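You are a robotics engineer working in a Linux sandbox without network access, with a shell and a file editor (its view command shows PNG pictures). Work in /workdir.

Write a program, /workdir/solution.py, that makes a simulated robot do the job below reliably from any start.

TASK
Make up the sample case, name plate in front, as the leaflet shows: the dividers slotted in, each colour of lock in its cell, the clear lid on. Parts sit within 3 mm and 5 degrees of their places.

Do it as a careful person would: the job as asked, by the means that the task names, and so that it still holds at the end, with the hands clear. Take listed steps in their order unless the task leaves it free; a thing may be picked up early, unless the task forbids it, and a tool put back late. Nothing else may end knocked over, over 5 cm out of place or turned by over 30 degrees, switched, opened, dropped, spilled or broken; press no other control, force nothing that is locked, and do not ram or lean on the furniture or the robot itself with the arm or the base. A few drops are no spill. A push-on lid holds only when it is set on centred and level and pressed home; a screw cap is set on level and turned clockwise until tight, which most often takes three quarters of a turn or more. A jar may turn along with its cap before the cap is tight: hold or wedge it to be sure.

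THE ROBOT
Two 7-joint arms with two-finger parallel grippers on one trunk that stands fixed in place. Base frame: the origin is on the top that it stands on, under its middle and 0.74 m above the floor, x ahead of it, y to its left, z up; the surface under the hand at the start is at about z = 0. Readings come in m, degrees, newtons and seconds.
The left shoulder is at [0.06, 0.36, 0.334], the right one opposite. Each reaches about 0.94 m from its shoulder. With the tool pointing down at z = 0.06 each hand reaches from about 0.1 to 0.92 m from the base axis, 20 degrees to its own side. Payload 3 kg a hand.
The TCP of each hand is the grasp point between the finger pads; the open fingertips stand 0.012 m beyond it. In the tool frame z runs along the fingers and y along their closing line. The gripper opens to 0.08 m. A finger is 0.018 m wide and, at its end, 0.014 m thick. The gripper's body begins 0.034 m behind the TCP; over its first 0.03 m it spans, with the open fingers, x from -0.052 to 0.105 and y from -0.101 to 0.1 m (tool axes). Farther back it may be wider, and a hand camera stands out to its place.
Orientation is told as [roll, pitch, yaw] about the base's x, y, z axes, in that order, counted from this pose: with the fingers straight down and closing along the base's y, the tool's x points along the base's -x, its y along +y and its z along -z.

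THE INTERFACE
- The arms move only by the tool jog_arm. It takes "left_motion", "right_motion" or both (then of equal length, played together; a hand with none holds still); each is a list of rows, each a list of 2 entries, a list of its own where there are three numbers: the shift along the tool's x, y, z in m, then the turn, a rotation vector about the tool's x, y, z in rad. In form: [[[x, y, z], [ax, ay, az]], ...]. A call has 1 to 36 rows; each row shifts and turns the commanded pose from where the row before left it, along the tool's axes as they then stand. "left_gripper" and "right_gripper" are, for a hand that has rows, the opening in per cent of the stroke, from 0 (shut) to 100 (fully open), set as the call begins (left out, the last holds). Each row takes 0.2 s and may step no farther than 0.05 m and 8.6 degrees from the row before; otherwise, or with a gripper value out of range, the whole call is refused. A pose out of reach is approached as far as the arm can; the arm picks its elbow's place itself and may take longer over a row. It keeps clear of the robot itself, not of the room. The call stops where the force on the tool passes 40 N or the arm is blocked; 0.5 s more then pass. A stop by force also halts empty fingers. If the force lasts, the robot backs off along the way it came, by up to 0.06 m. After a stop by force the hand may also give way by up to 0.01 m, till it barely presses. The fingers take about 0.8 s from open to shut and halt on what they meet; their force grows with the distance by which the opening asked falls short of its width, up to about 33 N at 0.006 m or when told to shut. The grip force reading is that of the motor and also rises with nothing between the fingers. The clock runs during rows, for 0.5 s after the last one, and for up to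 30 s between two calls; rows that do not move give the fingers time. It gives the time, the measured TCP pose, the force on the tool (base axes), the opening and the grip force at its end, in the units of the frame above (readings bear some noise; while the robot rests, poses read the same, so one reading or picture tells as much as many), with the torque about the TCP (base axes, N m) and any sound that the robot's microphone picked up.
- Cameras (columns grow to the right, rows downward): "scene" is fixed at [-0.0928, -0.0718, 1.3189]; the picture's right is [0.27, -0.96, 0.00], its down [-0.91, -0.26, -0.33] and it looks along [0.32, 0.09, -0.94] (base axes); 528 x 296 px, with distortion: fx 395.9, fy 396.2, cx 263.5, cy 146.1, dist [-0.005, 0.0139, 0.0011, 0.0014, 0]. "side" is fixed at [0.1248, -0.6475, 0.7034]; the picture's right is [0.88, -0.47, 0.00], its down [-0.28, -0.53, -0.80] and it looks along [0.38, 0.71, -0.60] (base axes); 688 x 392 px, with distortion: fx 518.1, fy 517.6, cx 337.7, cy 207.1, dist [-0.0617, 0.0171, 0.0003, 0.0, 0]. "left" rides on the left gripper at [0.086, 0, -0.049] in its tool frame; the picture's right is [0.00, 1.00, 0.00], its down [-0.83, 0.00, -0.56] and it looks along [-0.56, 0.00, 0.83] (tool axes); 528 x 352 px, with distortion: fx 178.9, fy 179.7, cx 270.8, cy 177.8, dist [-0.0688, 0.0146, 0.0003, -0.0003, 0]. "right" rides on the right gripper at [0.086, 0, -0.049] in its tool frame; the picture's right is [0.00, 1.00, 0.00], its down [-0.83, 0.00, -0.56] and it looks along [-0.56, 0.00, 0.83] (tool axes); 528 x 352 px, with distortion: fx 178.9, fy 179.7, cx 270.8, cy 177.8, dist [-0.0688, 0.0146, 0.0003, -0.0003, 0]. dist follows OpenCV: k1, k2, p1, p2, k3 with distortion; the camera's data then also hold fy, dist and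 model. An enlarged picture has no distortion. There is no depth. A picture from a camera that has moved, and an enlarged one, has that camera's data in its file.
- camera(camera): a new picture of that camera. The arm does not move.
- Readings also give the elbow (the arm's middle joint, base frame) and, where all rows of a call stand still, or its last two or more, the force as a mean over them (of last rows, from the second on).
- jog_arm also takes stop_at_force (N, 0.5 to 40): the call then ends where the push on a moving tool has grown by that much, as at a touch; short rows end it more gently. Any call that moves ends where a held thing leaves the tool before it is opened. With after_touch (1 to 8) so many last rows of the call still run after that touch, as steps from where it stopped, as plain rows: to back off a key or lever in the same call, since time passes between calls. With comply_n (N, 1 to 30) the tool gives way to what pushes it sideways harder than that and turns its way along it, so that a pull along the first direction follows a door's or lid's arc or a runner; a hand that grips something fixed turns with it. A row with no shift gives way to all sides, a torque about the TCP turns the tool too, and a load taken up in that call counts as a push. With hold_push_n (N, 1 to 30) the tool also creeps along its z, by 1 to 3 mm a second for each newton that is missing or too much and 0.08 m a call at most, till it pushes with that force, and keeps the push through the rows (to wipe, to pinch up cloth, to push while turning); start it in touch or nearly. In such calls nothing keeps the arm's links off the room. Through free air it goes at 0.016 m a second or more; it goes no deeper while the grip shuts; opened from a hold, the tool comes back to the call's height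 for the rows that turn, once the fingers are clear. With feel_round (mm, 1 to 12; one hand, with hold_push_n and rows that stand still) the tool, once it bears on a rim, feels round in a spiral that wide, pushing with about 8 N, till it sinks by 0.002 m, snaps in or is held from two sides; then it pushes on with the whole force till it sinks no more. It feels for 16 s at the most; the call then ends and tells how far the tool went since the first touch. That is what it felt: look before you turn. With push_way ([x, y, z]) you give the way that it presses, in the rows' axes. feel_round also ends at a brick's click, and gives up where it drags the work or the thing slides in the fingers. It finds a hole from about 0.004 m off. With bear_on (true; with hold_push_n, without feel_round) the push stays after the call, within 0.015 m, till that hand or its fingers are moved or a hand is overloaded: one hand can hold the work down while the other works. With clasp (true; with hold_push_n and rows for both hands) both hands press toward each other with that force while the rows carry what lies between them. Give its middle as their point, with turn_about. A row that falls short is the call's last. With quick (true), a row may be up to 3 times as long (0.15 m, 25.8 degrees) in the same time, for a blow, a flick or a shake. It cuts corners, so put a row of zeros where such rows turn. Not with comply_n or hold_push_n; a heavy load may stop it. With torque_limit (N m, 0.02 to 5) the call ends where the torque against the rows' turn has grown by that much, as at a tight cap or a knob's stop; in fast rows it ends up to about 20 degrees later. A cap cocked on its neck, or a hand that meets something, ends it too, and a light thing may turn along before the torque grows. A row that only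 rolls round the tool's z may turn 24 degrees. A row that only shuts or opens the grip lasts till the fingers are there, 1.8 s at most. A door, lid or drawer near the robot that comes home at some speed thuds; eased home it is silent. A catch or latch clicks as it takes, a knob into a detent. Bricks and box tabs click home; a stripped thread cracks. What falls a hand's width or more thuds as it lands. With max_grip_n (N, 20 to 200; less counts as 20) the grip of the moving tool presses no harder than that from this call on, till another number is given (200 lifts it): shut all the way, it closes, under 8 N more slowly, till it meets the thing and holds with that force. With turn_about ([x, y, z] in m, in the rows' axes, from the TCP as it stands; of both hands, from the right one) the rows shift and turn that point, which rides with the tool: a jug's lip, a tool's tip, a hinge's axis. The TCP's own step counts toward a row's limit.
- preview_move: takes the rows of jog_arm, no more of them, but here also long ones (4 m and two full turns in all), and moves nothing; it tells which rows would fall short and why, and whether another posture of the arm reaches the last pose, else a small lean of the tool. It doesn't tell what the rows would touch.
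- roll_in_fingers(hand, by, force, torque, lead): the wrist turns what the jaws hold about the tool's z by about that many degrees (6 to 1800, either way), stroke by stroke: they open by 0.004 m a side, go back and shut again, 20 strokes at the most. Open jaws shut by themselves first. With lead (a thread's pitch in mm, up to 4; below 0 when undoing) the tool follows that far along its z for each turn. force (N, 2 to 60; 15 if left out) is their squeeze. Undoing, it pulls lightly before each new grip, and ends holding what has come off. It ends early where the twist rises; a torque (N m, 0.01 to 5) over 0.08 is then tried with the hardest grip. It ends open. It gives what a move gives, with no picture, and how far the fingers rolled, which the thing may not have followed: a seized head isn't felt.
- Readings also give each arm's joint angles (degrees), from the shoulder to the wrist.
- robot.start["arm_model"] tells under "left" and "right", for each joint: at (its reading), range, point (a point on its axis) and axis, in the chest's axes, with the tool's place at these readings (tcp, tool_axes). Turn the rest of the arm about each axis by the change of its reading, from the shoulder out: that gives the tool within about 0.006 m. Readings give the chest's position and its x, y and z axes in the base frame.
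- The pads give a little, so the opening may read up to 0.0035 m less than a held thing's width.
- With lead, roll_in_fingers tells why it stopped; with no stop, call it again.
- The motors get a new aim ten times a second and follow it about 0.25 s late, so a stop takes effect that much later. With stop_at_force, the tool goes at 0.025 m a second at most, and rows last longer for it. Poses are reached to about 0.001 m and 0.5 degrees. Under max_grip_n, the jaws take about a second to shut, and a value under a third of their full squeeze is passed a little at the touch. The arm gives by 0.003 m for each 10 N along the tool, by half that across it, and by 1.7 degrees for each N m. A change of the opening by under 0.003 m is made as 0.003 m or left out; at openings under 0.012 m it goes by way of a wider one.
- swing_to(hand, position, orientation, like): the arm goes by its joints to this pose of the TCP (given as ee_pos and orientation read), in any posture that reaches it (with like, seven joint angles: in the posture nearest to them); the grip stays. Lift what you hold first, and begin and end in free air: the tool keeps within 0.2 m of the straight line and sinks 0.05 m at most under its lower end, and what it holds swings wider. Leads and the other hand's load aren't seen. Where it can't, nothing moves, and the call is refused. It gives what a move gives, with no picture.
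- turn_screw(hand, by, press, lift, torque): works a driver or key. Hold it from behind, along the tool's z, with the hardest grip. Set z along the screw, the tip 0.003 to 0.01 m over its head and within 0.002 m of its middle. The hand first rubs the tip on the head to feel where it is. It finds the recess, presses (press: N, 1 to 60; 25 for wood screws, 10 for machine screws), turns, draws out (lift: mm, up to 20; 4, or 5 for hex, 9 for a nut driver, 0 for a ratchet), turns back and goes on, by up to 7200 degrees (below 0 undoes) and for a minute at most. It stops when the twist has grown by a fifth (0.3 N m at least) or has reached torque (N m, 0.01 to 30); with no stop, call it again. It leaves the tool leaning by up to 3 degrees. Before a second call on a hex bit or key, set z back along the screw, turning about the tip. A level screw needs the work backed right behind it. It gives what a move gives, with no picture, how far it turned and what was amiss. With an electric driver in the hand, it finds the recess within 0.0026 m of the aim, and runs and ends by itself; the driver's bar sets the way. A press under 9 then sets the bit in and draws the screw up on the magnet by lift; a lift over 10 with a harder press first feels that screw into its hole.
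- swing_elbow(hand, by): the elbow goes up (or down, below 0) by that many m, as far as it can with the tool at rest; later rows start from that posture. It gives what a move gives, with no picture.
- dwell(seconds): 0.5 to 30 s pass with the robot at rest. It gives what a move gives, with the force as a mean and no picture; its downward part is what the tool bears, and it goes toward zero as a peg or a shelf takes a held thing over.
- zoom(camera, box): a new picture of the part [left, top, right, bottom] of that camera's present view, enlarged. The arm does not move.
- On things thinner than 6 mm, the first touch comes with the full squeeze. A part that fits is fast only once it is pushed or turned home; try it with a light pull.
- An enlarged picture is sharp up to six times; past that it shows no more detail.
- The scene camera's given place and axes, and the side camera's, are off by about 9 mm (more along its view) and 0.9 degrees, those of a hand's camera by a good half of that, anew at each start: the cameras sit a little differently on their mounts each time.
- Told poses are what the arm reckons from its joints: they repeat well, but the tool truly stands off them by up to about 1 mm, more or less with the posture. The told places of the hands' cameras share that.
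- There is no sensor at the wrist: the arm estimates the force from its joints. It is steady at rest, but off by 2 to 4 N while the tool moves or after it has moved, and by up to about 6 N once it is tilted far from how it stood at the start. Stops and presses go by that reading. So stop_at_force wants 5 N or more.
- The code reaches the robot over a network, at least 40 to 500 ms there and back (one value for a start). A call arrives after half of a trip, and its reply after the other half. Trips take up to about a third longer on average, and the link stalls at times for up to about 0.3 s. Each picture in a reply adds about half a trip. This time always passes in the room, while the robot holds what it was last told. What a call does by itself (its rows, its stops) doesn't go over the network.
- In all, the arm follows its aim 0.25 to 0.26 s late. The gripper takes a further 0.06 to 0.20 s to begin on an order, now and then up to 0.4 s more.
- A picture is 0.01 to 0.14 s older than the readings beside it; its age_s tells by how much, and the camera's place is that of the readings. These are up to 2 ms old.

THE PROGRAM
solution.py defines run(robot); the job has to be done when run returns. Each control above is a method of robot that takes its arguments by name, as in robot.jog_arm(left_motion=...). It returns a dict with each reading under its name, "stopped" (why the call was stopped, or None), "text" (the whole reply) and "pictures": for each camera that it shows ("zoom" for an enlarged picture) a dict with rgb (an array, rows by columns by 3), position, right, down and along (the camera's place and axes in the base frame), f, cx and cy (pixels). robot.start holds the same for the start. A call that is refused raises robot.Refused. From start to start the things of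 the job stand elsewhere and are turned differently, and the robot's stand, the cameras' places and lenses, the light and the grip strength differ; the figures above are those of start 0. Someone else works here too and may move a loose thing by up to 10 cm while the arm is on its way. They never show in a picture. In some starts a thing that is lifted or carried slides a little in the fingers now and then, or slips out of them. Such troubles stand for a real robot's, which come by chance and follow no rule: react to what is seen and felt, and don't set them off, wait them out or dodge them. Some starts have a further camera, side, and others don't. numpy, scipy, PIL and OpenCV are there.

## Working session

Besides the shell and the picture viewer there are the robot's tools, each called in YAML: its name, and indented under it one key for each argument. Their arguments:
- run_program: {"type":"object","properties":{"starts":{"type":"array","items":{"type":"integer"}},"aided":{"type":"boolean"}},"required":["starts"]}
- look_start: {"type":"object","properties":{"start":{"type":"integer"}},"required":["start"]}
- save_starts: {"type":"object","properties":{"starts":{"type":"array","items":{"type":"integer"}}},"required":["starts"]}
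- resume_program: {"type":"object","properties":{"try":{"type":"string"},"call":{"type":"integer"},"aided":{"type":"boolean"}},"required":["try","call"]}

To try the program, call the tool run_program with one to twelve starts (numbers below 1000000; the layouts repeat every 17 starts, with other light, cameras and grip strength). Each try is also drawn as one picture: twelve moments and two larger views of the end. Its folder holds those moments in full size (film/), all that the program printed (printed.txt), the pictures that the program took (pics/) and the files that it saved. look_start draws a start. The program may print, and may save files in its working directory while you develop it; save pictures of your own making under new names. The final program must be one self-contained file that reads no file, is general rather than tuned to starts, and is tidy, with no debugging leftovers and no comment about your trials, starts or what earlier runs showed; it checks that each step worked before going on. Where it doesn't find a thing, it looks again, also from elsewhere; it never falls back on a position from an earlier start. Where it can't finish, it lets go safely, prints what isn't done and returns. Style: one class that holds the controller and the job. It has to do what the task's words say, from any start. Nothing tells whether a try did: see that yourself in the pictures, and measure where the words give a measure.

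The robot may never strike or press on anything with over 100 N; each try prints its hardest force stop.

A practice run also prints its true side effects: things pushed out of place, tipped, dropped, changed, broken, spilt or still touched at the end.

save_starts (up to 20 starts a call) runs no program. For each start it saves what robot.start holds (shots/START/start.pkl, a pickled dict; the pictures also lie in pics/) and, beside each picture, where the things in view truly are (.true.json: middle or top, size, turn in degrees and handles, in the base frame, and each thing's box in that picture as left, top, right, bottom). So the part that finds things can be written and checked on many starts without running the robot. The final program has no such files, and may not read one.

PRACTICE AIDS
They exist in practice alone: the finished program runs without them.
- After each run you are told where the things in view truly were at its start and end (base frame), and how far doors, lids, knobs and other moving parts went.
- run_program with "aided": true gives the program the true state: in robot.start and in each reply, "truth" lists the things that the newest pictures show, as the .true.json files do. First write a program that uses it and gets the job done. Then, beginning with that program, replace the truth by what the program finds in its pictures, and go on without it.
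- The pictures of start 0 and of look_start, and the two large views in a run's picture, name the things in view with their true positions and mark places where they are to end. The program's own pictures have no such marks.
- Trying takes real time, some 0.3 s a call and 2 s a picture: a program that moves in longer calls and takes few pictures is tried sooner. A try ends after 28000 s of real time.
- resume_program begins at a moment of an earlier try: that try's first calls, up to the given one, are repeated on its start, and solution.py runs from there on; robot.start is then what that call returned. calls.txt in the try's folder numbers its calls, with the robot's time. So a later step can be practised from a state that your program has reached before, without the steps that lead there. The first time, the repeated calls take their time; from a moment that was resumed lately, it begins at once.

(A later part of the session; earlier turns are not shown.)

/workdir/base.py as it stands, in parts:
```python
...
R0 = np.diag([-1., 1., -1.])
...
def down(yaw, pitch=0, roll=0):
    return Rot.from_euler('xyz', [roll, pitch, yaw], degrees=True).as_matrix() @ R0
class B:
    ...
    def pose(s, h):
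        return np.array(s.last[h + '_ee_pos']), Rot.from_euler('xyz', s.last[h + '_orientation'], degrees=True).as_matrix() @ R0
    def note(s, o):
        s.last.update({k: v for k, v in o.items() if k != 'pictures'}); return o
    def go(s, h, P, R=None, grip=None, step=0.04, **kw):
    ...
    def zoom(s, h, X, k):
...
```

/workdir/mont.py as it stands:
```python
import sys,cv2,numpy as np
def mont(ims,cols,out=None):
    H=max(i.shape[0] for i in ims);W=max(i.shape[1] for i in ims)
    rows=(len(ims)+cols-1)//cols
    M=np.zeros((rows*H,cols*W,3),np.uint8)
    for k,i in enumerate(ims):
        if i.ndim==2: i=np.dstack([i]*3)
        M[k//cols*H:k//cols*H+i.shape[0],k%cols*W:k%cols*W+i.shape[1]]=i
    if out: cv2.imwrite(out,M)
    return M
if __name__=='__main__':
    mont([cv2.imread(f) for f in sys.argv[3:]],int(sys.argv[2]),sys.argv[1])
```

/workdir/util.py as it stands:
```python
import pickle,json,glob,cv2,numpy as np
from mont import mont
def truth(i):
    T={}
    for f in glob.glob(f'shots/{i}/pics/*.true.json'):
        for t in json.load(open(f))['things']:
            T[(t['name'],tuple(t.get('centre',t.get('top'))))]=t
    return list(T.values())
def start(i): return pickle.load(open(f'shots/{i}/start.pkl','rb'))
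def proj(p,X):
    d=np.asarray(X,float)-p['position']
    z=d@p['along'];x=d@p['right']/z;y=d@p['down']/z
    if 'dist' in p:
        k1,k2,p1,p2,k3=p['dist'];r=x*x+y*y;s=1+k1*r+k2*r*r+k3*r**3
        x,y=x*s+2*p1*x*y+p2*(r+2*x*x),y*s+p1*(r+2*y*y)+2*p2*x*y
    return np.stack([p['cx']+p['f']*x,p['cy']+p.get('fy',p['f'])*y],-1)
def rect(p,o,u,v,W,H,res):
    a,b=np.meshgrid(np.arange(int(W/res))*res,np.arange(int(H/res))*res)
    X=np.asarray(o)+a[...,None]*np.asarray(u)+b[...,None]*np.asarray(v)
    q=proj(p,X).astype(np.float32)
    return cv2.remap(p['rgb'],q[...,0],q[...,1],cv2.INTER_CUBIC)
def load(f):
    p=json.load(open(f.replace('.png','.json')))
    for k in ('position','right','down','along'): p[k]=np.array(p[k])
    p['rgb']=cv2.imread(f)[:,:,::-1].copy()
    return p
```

run_program:
  starts: [1]
  aided: true

```text
start 1: the program ran to its end; ended at 136 s after 85 calls; force stops 3, the hardest at 62 N; side effects: none; picture: runs/005_start1/film.png
truly, at the start (base frame, m): sample case middle [0.264, -0.045, 0.019], turned -76.0 degrees; long divider middle [0.494, 0.172, 0.017], turned -100.0 degrees; short divider middle [0.399, 0.188, 0.017], turned -100.0 degrees; short divider middle [0.43, 0.183, 0.017], turned -100.0 degrees; short divider middle [0.462, 0.177, 0.017], turned -100.0 degrees; red sample lock middle [0.497, -0.031, 0.009], turned -85.0 degrees; orange sample lock middle [0.425, -0.079, 0.009], turned -95.0 degrees; yellow sample lock middle [0.467, -0.198, 0.009], turned -68.0 degrees; green sample lock middle [0.422, 0.081, 0.009], turned -88.0 degrees; blue sample lock middle [0.353, -0.206, 0.009], turned -69.0 degrees; purple sample lock middle [0.5, -0.127, 0.009], turned -127.0 degrees; white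 sample lock middle [0.399, -0.016, 0.009], turned -84.0 degrees; black sample lock middle [0.504, 0.037, 0.009], turned -117.0 degrees; clear case lid middle [0.233, 0.192, 0.012], turned -104.0 degrees; sample leaflet middle [0.649, 0.046, 0.133], turned -90.0 degrees; lock leaflet middle [0.639, -0.42, 0.133], turned -90.0 degrees
truly, at the end (base frame, m): sample case middle [0.221, -0.106, 0.019], turned -73.0 degrees; long divider middle [0.494, 0.172, 0.017], turned -100.0 degrees; short divider middle [0.399, 0.188, 0.017], turned -100.0 degrees; short divider middle [0.43, 0.183, 0.017], turned -100.0 degrees; short divider middle [0.462, 0.177, 0.017], turned -100.0 degrees; red sample lock middle [0.497, -0.031, 0.009], turned -85.0 degrees; orange sample lock middle [0.425, -0.079, 0.009], turned -95.0 degrees; yellow sample lock middle [0.467, -0.198, 0.009], turned -68.0 degrees; green sample lock middle [0.422, 0.081, 0.009], turned -88.0 degrees; blue sample lock middle [0.353, -0.206, 0.009], turned -69.0 degrees; purple sample lock middle [0.5, -0.127, 0.009], turned -127.0 degrees; white sample lock middle [0.399, -0.016, 0.009], turned -84.0 degrees; black sample lock middle [0.504, 0.037, 0.009], turned -117.0 degrees; clear case lid middle [0.233, 0.192, 0.012], turned -104.0 degrees; divider holder middle [0.446, 0.18, 0.007], turned -100.0 degrees; large housing middle [0.275, -0.27, 0.018], turned -76.0 degrees
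6] err [-21.4 273.6  18.6] [-10.93  -2.57 131.43] F [-0.5, 0.8, -0.2] op 0.0799 None [] 82.7 [-26.5, -98.0, 98.2, 157.1, 104.9, 75.8, -11.4]
left go [0.4  0.   0.22] err [-43.9  88.9 -96.8] [-11.33 -15.98  52.31] F [-0.4, 0.9, -0.2] op 0.0799 None [] 86.6 [-26.5, -98.0, 98.2, 157.1, 104.9, 75.8, -11.4]
left go [ 0.4881 -0.109   0.1544] err [-132.   197.9  -31.2] [-0.18  6.13 -7.32] F [-0.4, 0.9, -0.2] op 0.0799 None [] 87.8 [-26.5, -98.0, 98.2, 157.1, 104.9, 75.8, -11.4]
left go [0.38 0.3  0.25] err [ -22.3 -198.9 -119.3] [ -1.8  -17.73  -7.15] F [-0.6, -1.1, -0.5] op 0.0799 None [] 92.3 [-27.6, -98.1, 96.4, 158.3, 103.7, 78.0, -13.4]
right go [ 0.3056 -0.0346  0.1703] err [ 17.5 -40.6  17.5] [ 3.04 -2.44 -1.6 ] F [-1.5, -2.1, -0.4] op 0.0799 stopped in row 12 (left hand): the force on the tool passed its limit at 62 N (the readings are from after the stop) (hand on the other arm); the commanded pose is now the measured one [] 95.7 [21.6, 1.2, 18.8, 138.9, 16.7, 67.9, 17.2]
right go [ 0.2382 -0.0514  0.1353] err [ 65.  -16.2  40.3] [ 0.34 20.31 -4.75] F [-0.4, -0.5, -1.3] op 0.0799 stopped in row 3 (left hand): the force on the tool passed its limit at 40 N (the readings are from after the stop) (hand on the other arm); the commanded pose is now the measured one [] 99.9 [24.2, -6.0, 20.9, 149.4, 21.8, 52.3, 19.7]
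right go [ 0.2905 -0.0431  0.1353] err [  4.4 -15.   -0.2] [  2.5    2.87 -26.05] F [0.5, 1.0, -2.1] op 0.0799 stopped in row 10 (right hand): the force on the tool passed its limit at 48 N (the readings are from after the stop) (hand on the other arm); the commanded pose is now the measured one [] 111.6 [38.9, -4.7, 13.7, 160.0, 11.8, 24.0, -116.1]
clock: 134.0
left_ee_pos: [0.3006, 0.0597, 0.0996]
left_orientation: [0.0, -0.1, -0.1]
left_contact_force: [0.5, -0.9, 0.4]
left_mean force: [0.55, -0.79, 0.36]
left_moment: [0.09, 0.09, 0.01]
left_opening: 0.0238
left_finger_force: 0.1
left_joint angles: [-34.2, -51.7, 98.1, 152.0, 76.0, 53.1, 1.2]
left_elbow: [-0.105, 0.1491, 0.5208]
right_ee_pos: [0.3001, -0.1059, 0.1602]
right_orientation: [-0.1, -49.8, 90.2]
right_contact_force: [1.1, 0.0, -2.7]
right_mean force: [1.1, 0.0, -2.65]
right_moment: [0.16, 0.15, 0.04]
right_opening: 0.0799
right_finger_force: 0.1
right_joint angles: [14.7, -16.2, 22.7, 169.6, 103.5, 44.3, -144.9]
right_elbow: [0.0381, -0.3329, 0.6591]
chest position: [0.0, -0.0, 0.334]
chest axes: [[1.0, 0.0, 0.0], [0.0, 1.0, 0.0], [0.0, 0.0, 1.0]]
stops so far: 3, the hardest at 62 N
```

```bash
cd /workdir; P=$(ls -d runs/*| tail -1)/pics; F=($(ls $P/*.png | grep -v 000_)); python3 mont.py v/a.png 3 ${F[@]:6:8};python3 mont.py v/b.png 3 ${F[@]:14:8};python3 mont.py v/c.png 3 ${F[@]:26:9}
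```

```text
(no output)
```

View /workdir/v/a.png

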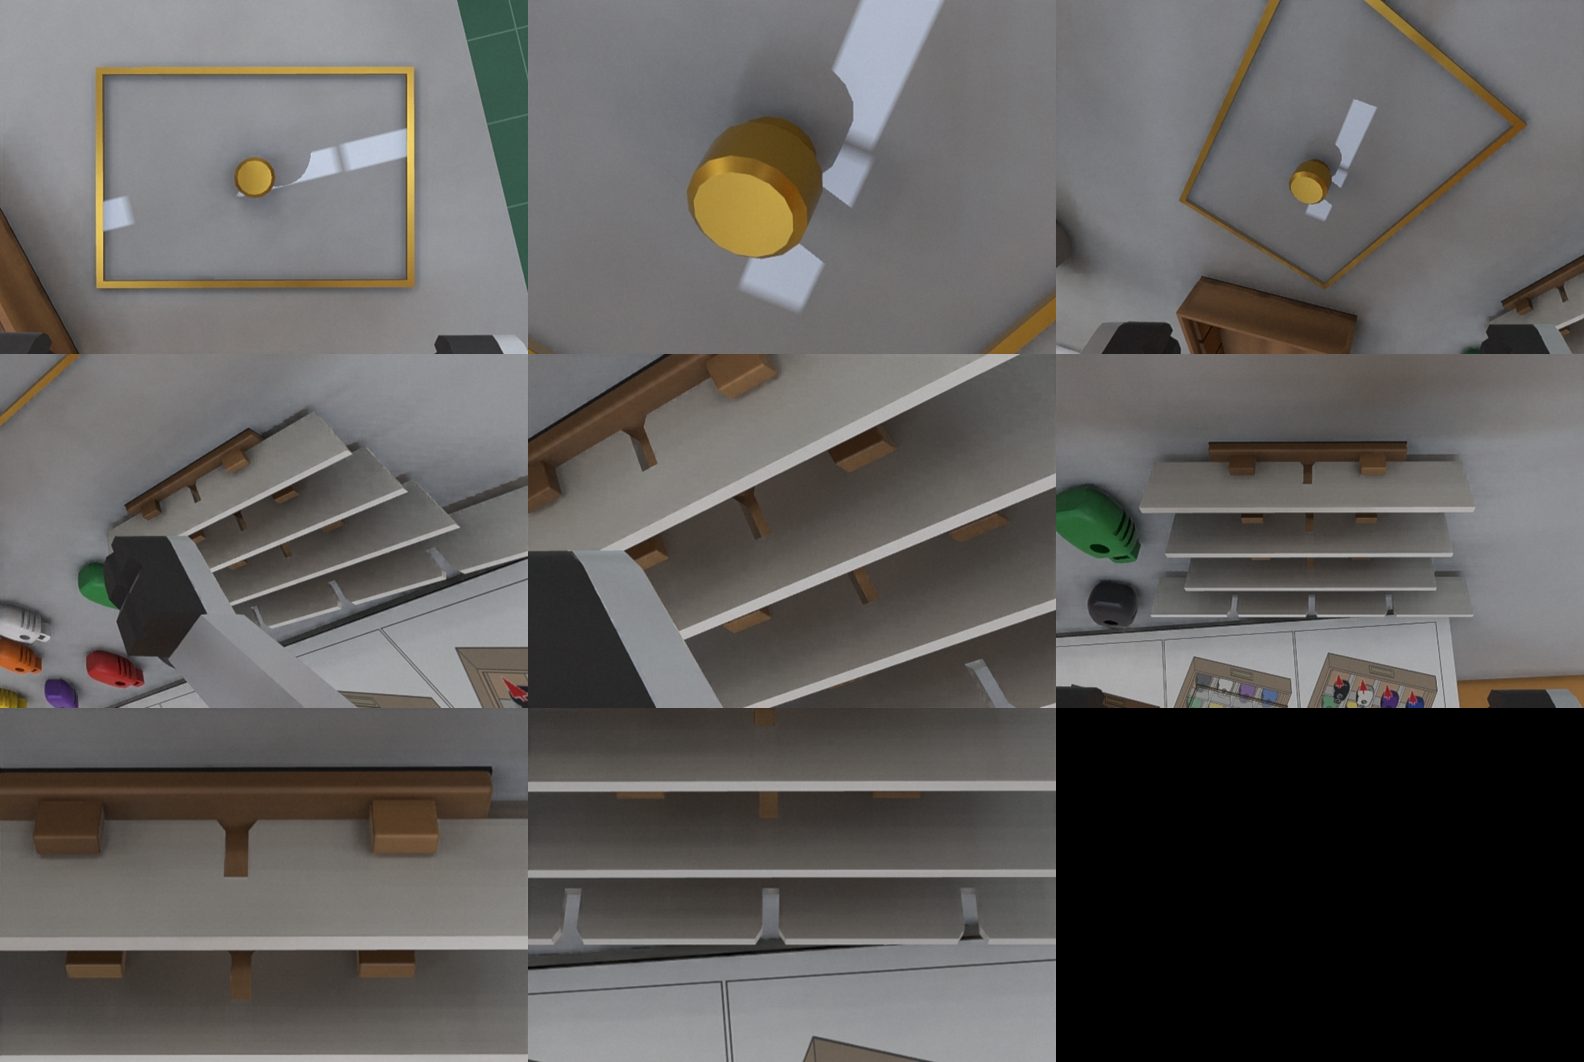

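View /workdir/v/b.png

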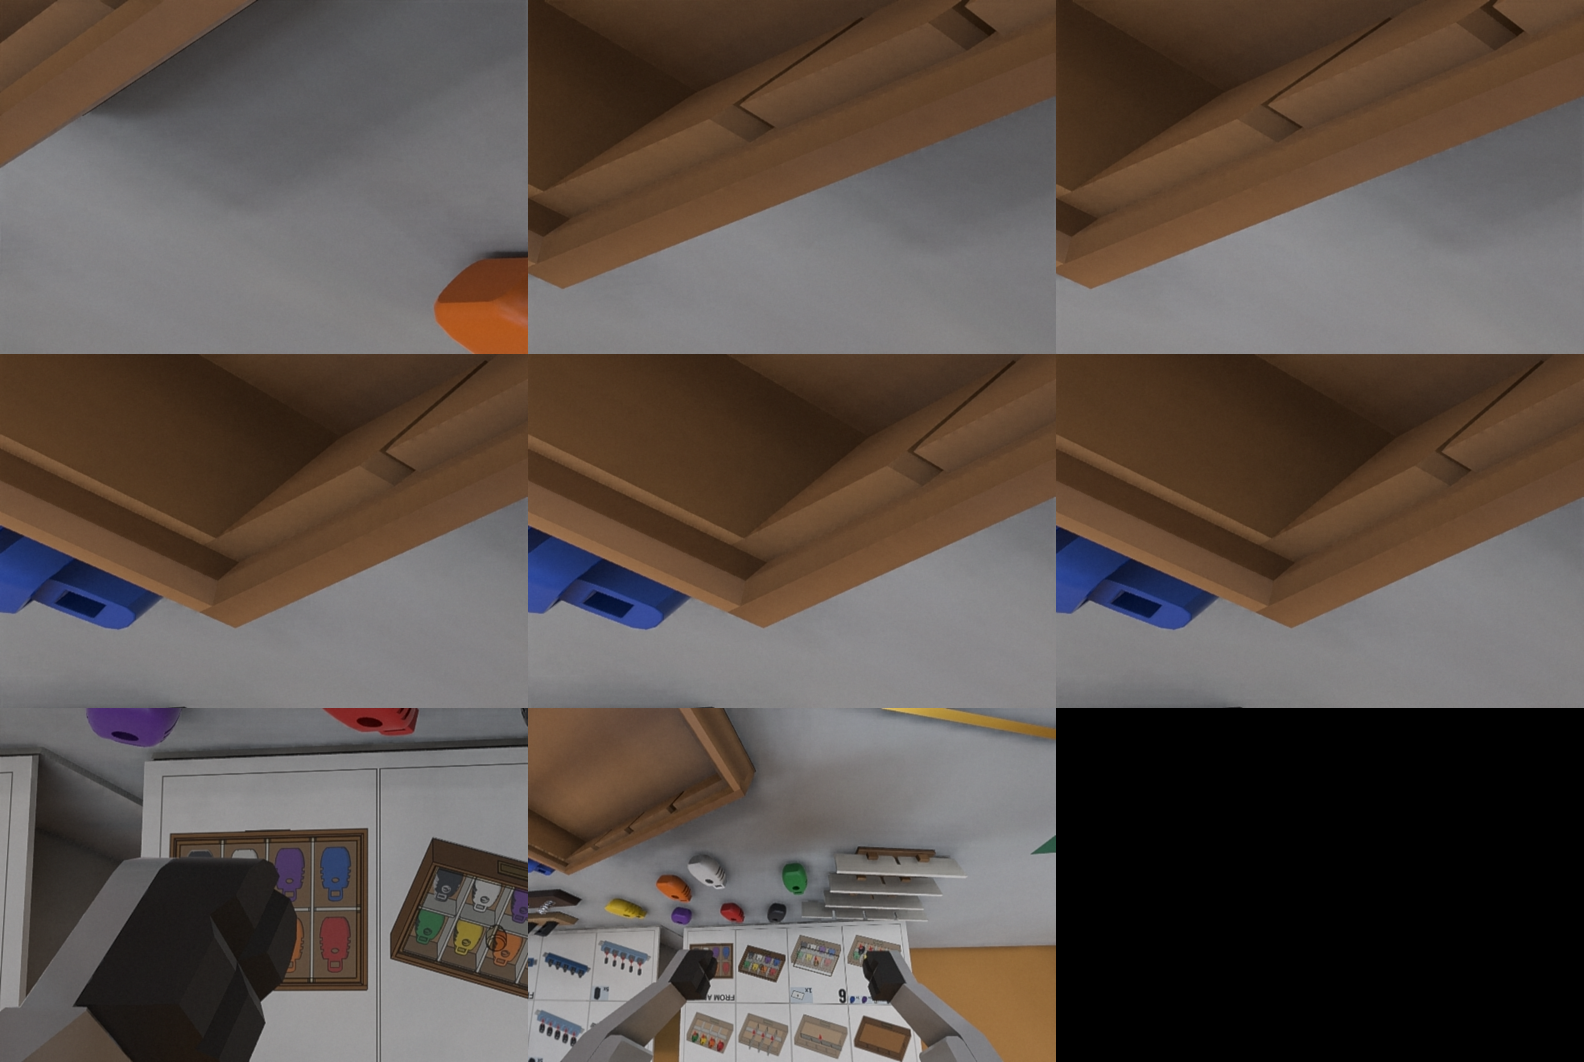

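View /workdir/v/c.png

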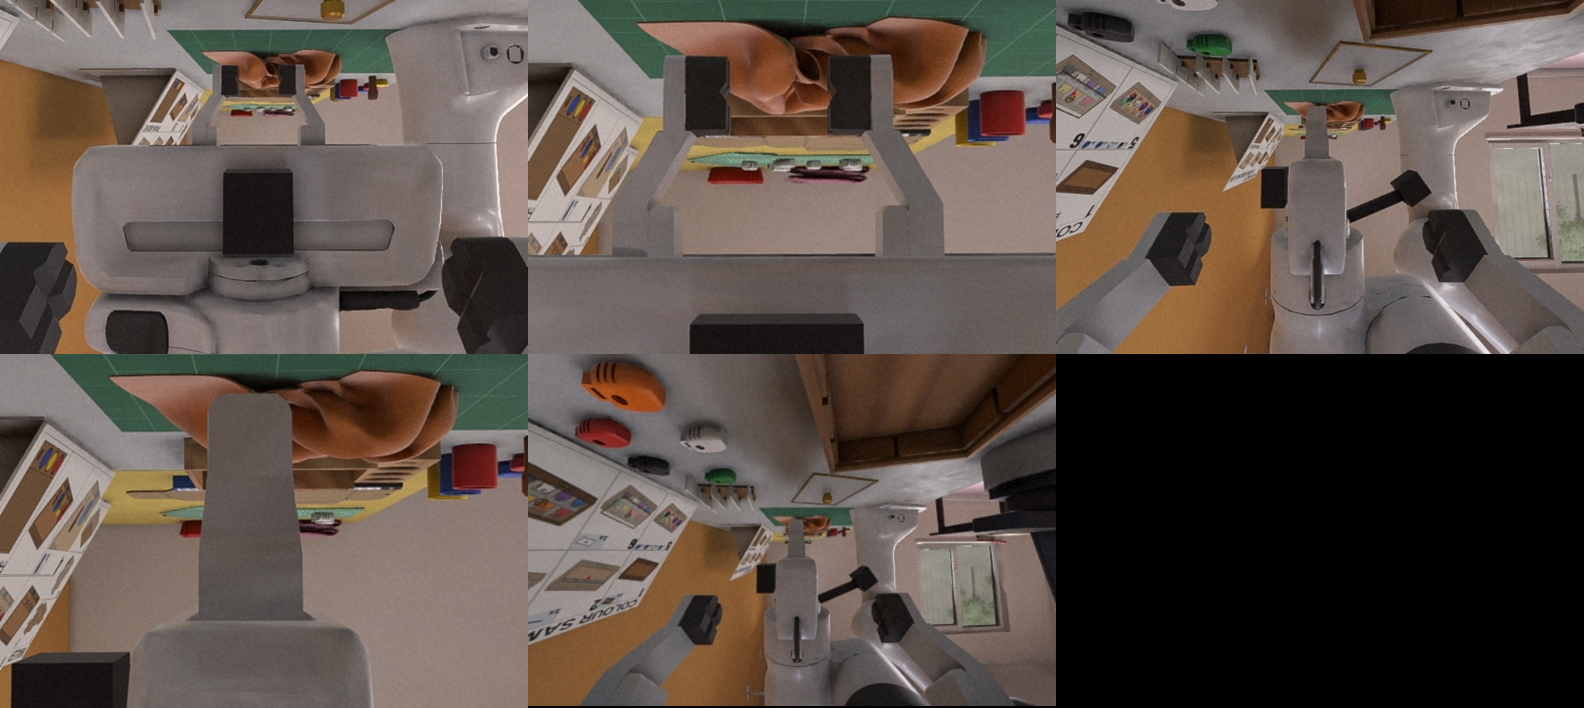

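```bash
cd /workdir; head -12 runs/005_start1/printed.txt | cut -c1-220; cat base.py > solution.py; cat >> solution.py <<'EOF'
def run(robot):
    b = B(robot)
    c = np.array(b.T['sample case'][0]['centre']); cy = b.T['sample case'][0]['yaw'] + 90
    b.go('right', np.array([0.42, -0.5, 0.34]), down(0))
    def look(X, yaw, d, pitch, h='left'):
        R = down(yaw, pitch)
        al = R @ [-0.5628, 0, 0.8266]
        b.go(h, X - al * d - R @ [0.086, 0, -0.049], R)
        b.note(robot.dwell(seconds=1))
    b.go('left', np.array([0.42, 0.1, 0.33]), down(0))
    X = np.array(b.T['blue sample lock'][0]['centre']); y = b.T['blue sample lock'][0]['yaw'] + 90
    b.go('left', np.array([0.38, 0.0, 0.2]), down(0))
    for yaw, d, pitch in ((0, 0.2, 34), (0, 0.18, -15), (-45, .18, 0), (-90, 0.18, -30), (-90, 0.18, 0), (-160, 0.18, 0)):
        look(X, y + yaw, d, pitch); b.zoom('left', X, 6)
    b.go('left', np.array([0.40, 0.0, 0.22]), down(-60))
    L = np.array(b.T['sample leaflet'][0]['centre'])
    X = np.array([L[0] - 0.0965 + 0.026, L[1] - 0.155, 0.05])
    look(X, 0, 0.22, -15)
    b.zoom('left', X, 4.5); b.zoom('left', X, 1)
    b.go('left', np.array([0.42, 0.1, 0.2]), down(0))
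    print(b.last['left_joint angles'])
    p, R = b.pose('left')
    for P in ([0.12, 0.18, 0.02], [0.12, 0.18, 0.15], [0.24, 0.315, 0.02], [0.24, 0.315, 0.15], [0.22, 0.25, 0.02], [0.2, 0.3, 0.02], [0.5, -0.3, 0.02], [0.19, 0.1, 0.05]):
        for yaw in (0, -90):
            o = robot.preview_move(left_motion=[[(R.T @ (np.array(P) - p)).tolist(), Rot.from_matrix(R.T @ down(yaw)).as_rotvec().tolist()]])
            print(P, yaw, o['text'][:400])
    print({k: v for k, v in o.items() if k != 'truth'})
    b.verbose = True
    for i in range(3):
        o = b.note(robot.jog_arm(left_motion=[[[0, 0, 0], [0, 0, 0]]])); print(o['left_ee_pos'], o['left_orientation'])
    for i in range(3):
        o = b.note(robot.jog_arm(left_motion=[[[0, 0.0003, 0], [0, 0, 0]]])); print(o['left_ee_pos'], o['left_orientation'])
    for sg in (1, -1, 1, -1):
        o = b.note(robot.jog_arm(left_motion=[[[0.02*sg, 0.03*sg, 0], [0, 0, 0]]] * 3)); print('mv', o['left_ee_pos'], o['left_orientation'])
        for i in range(2):
            o = b.note(robot.dwell(seconds=0.5)); print(o['left_ee_pos'], o['left_orientation'])
EOF
```

```text
left go [0.2507 0.2631 0.1062] err [ 10.3 -31.3  22.3] [21.64 13.12 31.56] F [-0.6, 1.2, 1.3] op 0.0799 None [] 45.7 [-32.6, -83.8, 84.1, 173.7, 85.1, 96.6, -95.6]
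left go [0.4247 0.1528 0.1909] err [-158.8   76.4  -60.4] [-33.     8.58  32.06] F [-1.2, 0.9, 0.7] op 0.0799 None [] 50.2 [-33.5, -83.8, 84.0, 172.3, 83.8, 96.3, -96.0]
left go [0.38 0.   0.2 ] err [-11.8 160.7 -68.9] [ -1.39 -16.56  -8.17] F [-1.1, 0.4, -1.0] op 0.0799 None [] 62.3 [-31.4, -97.7, 96.7, 163.3, 105.3, 80.3, -23.3]
left go [ 0.3932 -0.1906  0.1203] err [-25.  351.4  10.8] [  5.39 -50.84 -27.21] F [-1.0, 0.4, -0.9] op 0.0799 None [] 63.4 [-31.5, -97.7, 96.6, 163.4, 105.4, 80.3, -23.4]
left go [ 0.3007 -0.2261  0.093 ] err [ 57.5 327.8  33.2] [ -0.96   6.99 -24.73] F [0.5, 1.0, -0.9] op 0.0799 None [] 67.5 [-27.4, -98.3, 97.4, 157.6, 102.7, 77.0, -9.0]
left go [ 0.339  -0.1998  0.1088] err [ 19.  302.3  17. ] [ -4.25 -17.59  20.05] F [0.1, 1.0, 0.1] op 0.0799 None [] 71.3 [-27.3, -98.2, 97.5, 157.7, 102.8, 77.0, -9.2]
left go [ 0.328  -0.1409  0.082 ] err [ 28.1 229.5  41.3] [ 9.98 13.64 61.1 ] F [-0.4, 0.9, -0.1] op 0.0799 None [] 75.1 [-26.5, -98.0, 98.2, 157.1, 104.9, 75.8, -11.4]
left go [ 0.3475 -0.1917  0.1088] err [  8.6 280.6  14.4] [-12.72 -15.24  61.22] F [-0.5, 0.9, -0.1] op 0.0799 None [] 78.9 [-26.5, -98.0, 98.2, 157.1, 104.9, 75.8, -11.4]
left go [ 0.3775 -0.1847  0.1046] err [-21.4 273.6  18.6] [-10.93  -2.57 131.43] F [-0.5, 0.8, -0.2] op 0.0799 None [] 82.7 [-26.5, -98.0, 98.2, 157.1, 104.9, 75.8, -11.4]
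left go [0.4  0.   0.22] err [-43.9  88.9 -96.8] [-11.33 -15.98  52.31] F [-0.4, 0.9, -0.2] op 0.0799 None [] 86.6 [-26.5, -98.0, 98.2, 157.1, 104.9, 75.8, -11.4]
left go [ 0.4881 -0.109   0.1544] err [-132.   197.9  -31.2] [-0.18  6.13 -7.32] F [-0.4, 0.9, -0.2] op 0.0799 None [] 87.8 [-26.5, -98.0, 98.2, 157.1, 104.9, 75.8, -11.4]
left go [0.38 0.3  0.25] err [ -22.3 -198.9 -119.3] [ -1.8  -17.73  -7.15] F [-0.6, -1.1, -0.5] op 0.0799 None [] 92.3 [-27.6, -98.1, 96.4, 158.3, 103.7, 78.0, -13.4]
```

run_program:
  starts: [1]
  aided: true

```text
start 1: the program ran to its end; ended at 80 s after 61 calls; force stops 0; side effects: none; picture: runs/006_start1/film.png
truly, at the start (base frame, m): sample case middle [0.264, -0.045, 0.019], turned -76.0 degrees; long divider middle [0.494, 0.172, 0.017], turned -100.0 degrees; short divider middle [0.399, 0.188, 0.017], turned -100.0 degrees; short divider middle [0.43, 0.183, 0.017], turned -100.0 degrees; short divider middle [0.462, 0.177, 0.017], turned -100.0 degrees; red sample lock middle [0.497, -0.031, 0.009], turned -85.0 degrees; orange sample lock middle [0.425, -0.079, 0.009], turned -95.0 degrees; yellow sample lock middle [0.467, -0.198, 0.009], turned -68.0 degrees; green sample lock middle [0.422, 0.081, 0.009], turned -88.0 degrees; blue sample lock middle [0.353, -0.206, 0.009], turned -69.0 degrees; purple sample lock middle [0.5, -0.127, 0.009], turned -127.0 degrees; white sample lock middle [0.399, -0.016, 0.009], turned -84.0 degrees; black sample lock middle [0.504, 0.037, 0.009], turned -117.0 degrees; clear case lid middle [0.233, 0.192, 0.012], turned -104.0 degrees; sample leaflet middle [0.649, 0.046, 0.133], turned -90.0 degrees; lock leaflet middle [0.639, -0.42, 0.133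], turned -90.0 degrees
truly, at the end (base frame, m): sample case middle [0.264, -0.045, 0.019], turned -76.0 degrees; long divider middle [0.494, 0.172, 0.017], turned -100.0 degrees; short divider middle [0.399, 0.188, 0.017], turned -100.0 degrees; short divider middle [0.43, 0.183, 0.017], turned -100.0 degrees; short divider middle [0.462, 0.177, 0.017], turned -100.0 degrees; red sample lock middle [0.497, -0.031, 0.009], turned -85.0 degrees; orange sample lock middle [0.425, -0.079, 0.009], turned -95.0 degrees; yellow sample lock middle [0.467, -0.198, 0.009], turned -68.0 degrees; green sample lock middle [0.422, 0.081, 0.009], turned -88.0 degrees; blue sample lock middle [0.353, -0.206, 0.009], turned -69.0 degrees; purple sample lock middle [0.5, -0.127, 0.009], turned -127.0 degrees; white sample lock middle [0.399, -0.016, 0.009], turned -84.0 degrees; black sample lock middle [0.504, 0.037, 0.009], turned -117.0 degrees; clear case lid middle [0.233, 0.192, 0.012], turned -104.0 degrees; divider holder middle [0.446, 0.18, 0.007], turned -100.0 degrees; sample leaflet middle [0.649, 0.046, 0.133], turned -90.0 degrees
ees; another posture of the arm reaches the last pose)
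[0.24, 0.315, 0.02] 0 left hand would fall short: row 1 (row 1: joint 4 at its end (1 is at the shoulder); short by 0.069 m and 0.0 degrees; no clear posture reaches the last pose from here; it does with the tool turned by [0.0, 30.0, 0.0] degrees about the base axes)
[0.24, 0.315, 0.02] -90 left hand would fall short: row 1 (row 1: joint 4 at its end (1 is at the shoulder); short by 0.07 m and 18.0 degrees; no clear posture reaches the last pose from here; it does with the tool turned by [0.0, 30.0, 0.0] degrees about the base axes)
[0.24, 0.315, 0.15] 0 left hand would fall short: row 1 (row 1: joint 2, 4 at its end (1 is at the shoulder); short by 0.081 m and 0.0 degrees; another posture of the arm reaches the last pose)
[0.24, 0.315, 0.15] -90 left hand would fall short: row 1 (row 1: joint 2, 4 at its end (1 is at the shoulder); short by 0.08 m and 24.0 degrees; another posture of the arm reaches the last pose)
[0.22, 0.25, 0.02] 0 every row is in reach
[0.22, 0.25, 0.02] -90 every row is in reach
[0.2, 0.3, 0.02] 0 left hand would fall short: row 1 (row 1: joint 4 at its end (1 is at the shoulder); short by 0.12 m and 0.0 degrees; no clear posture reaches the last pose from here)
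[0.2, 0.3, 0.02] -90 left hand would fall short: row 1 (row 1: joint 4 at its end (1 is at the shoulder); short by 0.12 m and 31.0 degrees; no clear posture reaches the last pose from here)
[0.5, -0.3, 0.02] 0 every row is in reach
[0.5, -0.3, 0.02] -90 every row is in reach
[0.19, 0.1, 0.05] 0 every row is in reach
[0.19, 0.1, 0.05] -90 every row is in reach
{'stopped': None, 'text': 'every row is in reach', 'every row is in reach': '', 'pictures': {}}
[0.4202, 0.0996, 0.2004] [0.1, -0.1, -0.1]
[0.4202, 0.0996, 0.2004] [0.1, -0.1, -0.1]
[0.4202, 0.0996, 0.2004] [0.1, -0.1, -0.1]
[0.4202, 0.0996, 0.2004] [0.1, -0.1, -0.1]
[0.4195, 0.1005, 0.2001] [0.1, -0.1, -0.1]
[0.4196, 0.1005, 0.2002] [0.1, -0.1, -0.1]
mv [0.3604, 0.1908, 0.2004] [-0.1, -0.3, -0.2]
[0.3605, 0.1905, 0.2002] [0.1, -0.1, -0.1]
[0.3605, 0.1906, 0.2002] [0.1, -0.1, -0.1]
mv [0.4199, 0.1007, 0.2004] [0.3, 0.0, -0.1]
[0.42, 0.1002, 0.2002] [0.1, -0.1, -0.1]
[0.42, 0.1002, 0.2002] [0.1, -0.1, -0.1]
mv [0.3601, 0.1908, 0.2006] [-0.1, -0.3, -0.1]
[0.3599, 0.1906, 0.2004] [0.1, -0.1, -0.1]
[0.3599, 0.1906, 0.2004] [0.1, -0.1, -0.1]
mv [0.4204, 0.1007, 0.2004] [0.3, 0.0, -0.1]
[0.4203, 0.1011, 0.2004] [0.1, -0.1, -0.1]
[0.4203, 0.1011, 0.2004] [0.1, -0.1, -0.1]
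```

```bash
cd /workdir; P=$(ls -d runs/*| tail -1); head -18 $P/printed.txt; F=($(ls $P/pics/*.png | grep -v 000_)); python3 mont.py v/a.png 3 ${F[@]:0:8}
```

```text
[-2.2, -6.9, 38.6, 147.0, 6.9, 38.4, 30.6]
[0.12, 0.18, 0.02] 0 left hand would fall short: row 1 (row 1: joint 4 at its end (1 is at the shoulder); short by 0.087 m and 0.0 degrees; no clear posture reaches the last pose from here; it does with the tool turned by [11.0, 11.0, 0.0] degrees about the base axes)
[0.12, 0.18, 0.02] -90 left hand would fall short: row 1 (row 1: joint 4 at its end (1 is at the shoulder); short by 0.087 m and 21.0 degrees; no clear posture reaches the last pose from here; it does with the tool turned by [11.0, 11.0, 0.0] degrees about the base axes)
[0.12, 0.18, 0.15] 0 left hand would fall short: row 1 (row 1: joint 4 at its end (1 is at the shoulder); short by 0.097 m and 0.0 degrees; another posture of the arm reaches the last pose)
[0.12, 0.18, 0.15] -90 left hand would fall short: row 1 (row 1: joint 2, 4 at its end (1 is at the shoulder); short by 0.094 m and 27.0 degrees; another posture of the arm reaches the last pose)
[0.24, 0.315, 0.02] 0 left hand would fall short: row 1 (row 1: joint 4 at its end (1 is at the shoulder); short by 0.069 m and 0.0 degrees; no clear posture reaches the last pose from here; it does with the tool turned by [0.0, 30.0, 0.0] degrees about the base axes)
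[0.24, 0.315, 0.02] -90 left hand would fall short: row 1 (row 1: joint 4 at its end (1 is at the shoulder); short by 0.07 m and 18.0 degrees; no clear posture reaches the last pose from here; it does with the tool turned by [0.0, 30.0, 0.0] degrees about the base axes)
[0.24, 0.315, 0.15] 0 left hand would fall short: row 1 (row 1: joint 2, 4 at its end (1 is at the shoulder); short by 0.081 m and 0.0 degrees; another posture of the arm reaches the last pose)
[0.24, 0.315, 0.15] -90 left hand would fall short: row 1 (row 1: joint 2, 4 at its end (1 is at the shoulder); short by 0.08 m and 24.0 degrees; another posture of the arm reaches the last pose)
[0.22, 0.25, 0.02] 0 every row is in reach
[0.22, 0.25, 0.02] -90 every row is in reach
[0.2, 0.3, 0.02] 0 left hand would fall short: row 1 (row 1: joint 4 at its end (1 is at the shoulder); short by 0.12 m and 0.0 degrees; no clear posture reaches the last pose from here)
[0.2, 0.3, 0.02] -90 left hand would fall short: row 1 (row 1: joint 4 at its end (1 is at the shoulder); short by 0.12 m and 31.0 degrees; no clear posture reaches the last pose from here)
[0.5, -0.3, 0.02] 0 every row is in reach
[0.5, -0.3, 0.02] -90 every row is in reach
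[0.19, 0.1, 0.05] 0 every row is in reach
[0.19, 0.1, 0.05] -90 every row is in reach
{'stopped': None, 'text': 'every row is in reach', 'every row is in reach': '', 'pictures': {}}
```

View /workdir/v/a.png

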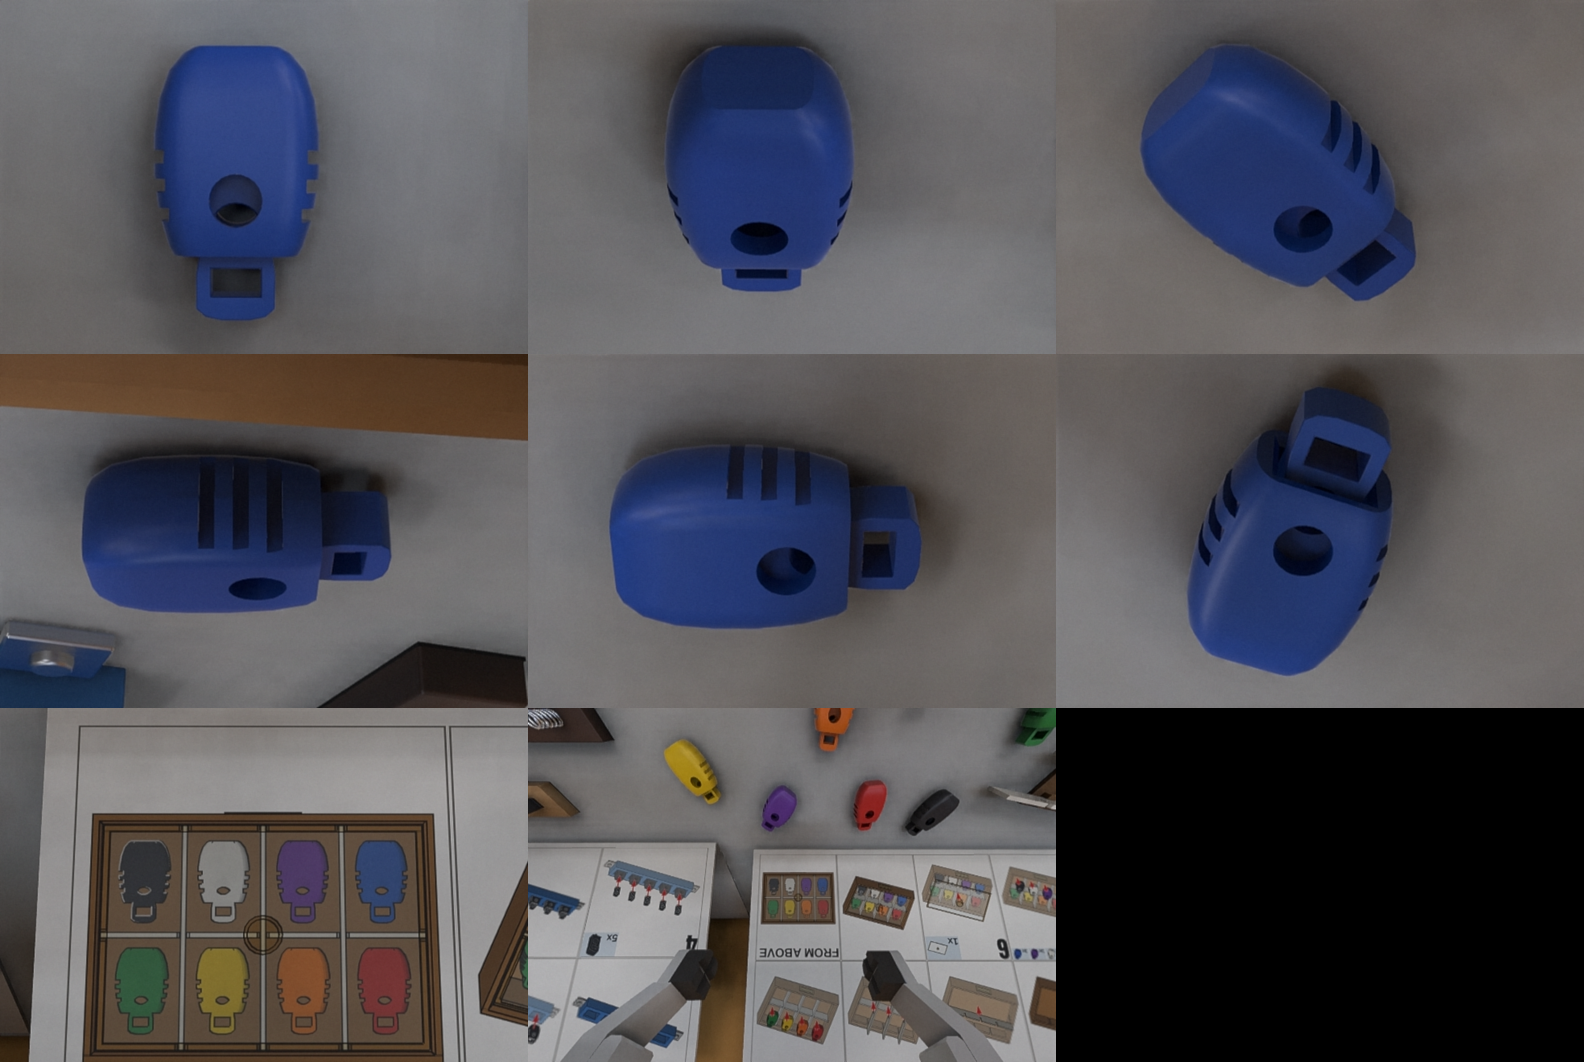

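```bash
cd /workdir; cat > t1.py <<'EOF'
from util import *
from base import Rot,R0
np.set_printoptions(precision=2,suppress=True,linewidth=200)
def rel(p,s,h):
    R=Rot.from_euler('xyz',s[h+'_orientation'],degrees=True).as_matrix()@R0
    C=np.array([p['right'],p['down'],p['along']]).T
    return R.T@(p['position']-s[h+'_ee_pos'])*1000, Rot.from_matrix(R.T@C).as_euler('xyz',degrees=True)
for i in range(0,17,2):
    s=start(i)
    print(i,*rel(s['pictures']['left'],s,'left'),*rel(s['pictures']['right'],s,'right'),s['pictures']['left']['cx'],s['pictures']['left']['dist'])
L=pickle.load(open('runs/005_start1/log.pkl','rb'))
for h,box,p,s in L[:8]:
    print(*rel(p,s,h),np.array(box),p['f'],p['cx'],p['cy'],p.get('fy'))
EOF
python3 t1.py
cat > t2.py <<'EOF'
from util import *
p=load(sorted(glob.glob('runs/006_start1/pics/*zoom.png'))[6])
im=p['rgb']
lab=cv2.cvtColor(im,cv2.COLOR_RGB2GRAY)
src=np.float32([[92.5,106],[433,106],[445,355],[83,355]])
cv2.imwrite('v/a.png',cv2.resize(cv2.convertScaleAbs(im[90:,70:460,::-1],alpha=1.8),None,fx=4,fy=4,interpolation=cv2.INTER_CUBIC))
EOF
python3 t2.py
```

```text
0 [ 86.2   -1.15 -49.  ] [-34.25   0.    89.96] [ 86.2   1.3 -49.5] [-34.26   0.02  89.95] 270.8 [-0.07  0.01  0.   -0.    0.  ]
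2 [ 87.6   0.2 -48.8] [-34.22   0.06  89.95] [ 84.7   1.3 -49.3] [-34.21   0.02  90.01] 270.8 [-0.07  0.01  0.   -0.    0.  ]
4 [ 87.7   -0.35 -49.  ] [-34.25   0.01  90.04] [ 85.2   1.8 -49.3] [-34.25   0.04  90.01] 270.8 [-0.07  0.01  0.   -0.    0.  ]
6 [ 87.7   0.  -48.9] [-34.28   0.03  90.14] [ 84.7   1.  -49.3] [-34.32   0.05  90.06] 270.8 [-0.07  0.01  0.   -0.    0.  ]
8 [ 85.02  -1.1  -48.75] [-34.23   0.    90.05] [ 87.31  -0.3  -49.05] [-34.14   0.    90.02] 270.8 [-0.07  0.01  0.   -0.    0.  ]
10 [ 86.1  -1.7 -49.1] [-34.18   0.08  90.07] [ 87.1   1.5 -49.5] [-34.19   0.06  90.08] 270.8 [-0.07  0.01  0.   -0.    0.  ]
12 [ 86.7   0.2 -48.9] [-34.26   0.05  90.02] [ 85.11   0.8  -49.35] [-34.24   0.09  90.  ] 270.8 [-0.07  0.01  0.   -0.    0.  ]
14 [ 85.7  -1.1 -48.7] [-34.33   0.08  89.96] [ 87.1   0.5 -49.3] [-34.29   0.07  89.93] 270.8 [-0.07  0.01  0.   -0.    0.  ]
16 [ 87.7   0.2 -49. ] [-34.24   0.03  89.97] [ 84.9   1.2 -49.4] [-34.23   0.05  89.95] 270.8 [-0.07  0.01  0.   -0.    0.  ]
[ 85.14  -1.25 -49.51] [-34.23  -0.04  89.93] [141.03  91.86 399.85 264.41] 347.6 264.5 176.4 None
[ 84.75  -1.3  -48.79] [-34.26   0.05  89.95] [116.67  74.4  427.26 281.46] 285.0 261.5 176.9 None
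[ 84.84   1.28 -48.9 ] [-34.22   0.09  89.98] [115.11  74.84 425.7  281.9 ] 285.0 264.3 176.2 None
[ 84.8    1.07 -49.41] [-34.15   0.03  89.96] [141.97  91.63 400.79 264.18] 347.8 262.3 177.0 None
[ 87.06   1.07 -48.94] [-34.21  -0.03  89.95] [114.95  74.79 425.54 281.85] 285.1 264.7 176.2 None
[ 84.49   0.04 -49.38] [-34.18   0.    89.98] [167.2  108.52 374.26 246.56] 441.7 263.9 177.8 None
[ 84.71  -0.52 -50.01] [-34.24   0.02  89.97] [160.5  105.37 380.5  252.04] 414.4 264.4 174.9 None
[ 85.01   1.03 -48.79] [-34.25   0.01  89.98] [213.89 140.82 301.89 199.48] 1064.2 341.7 223.0 None
```

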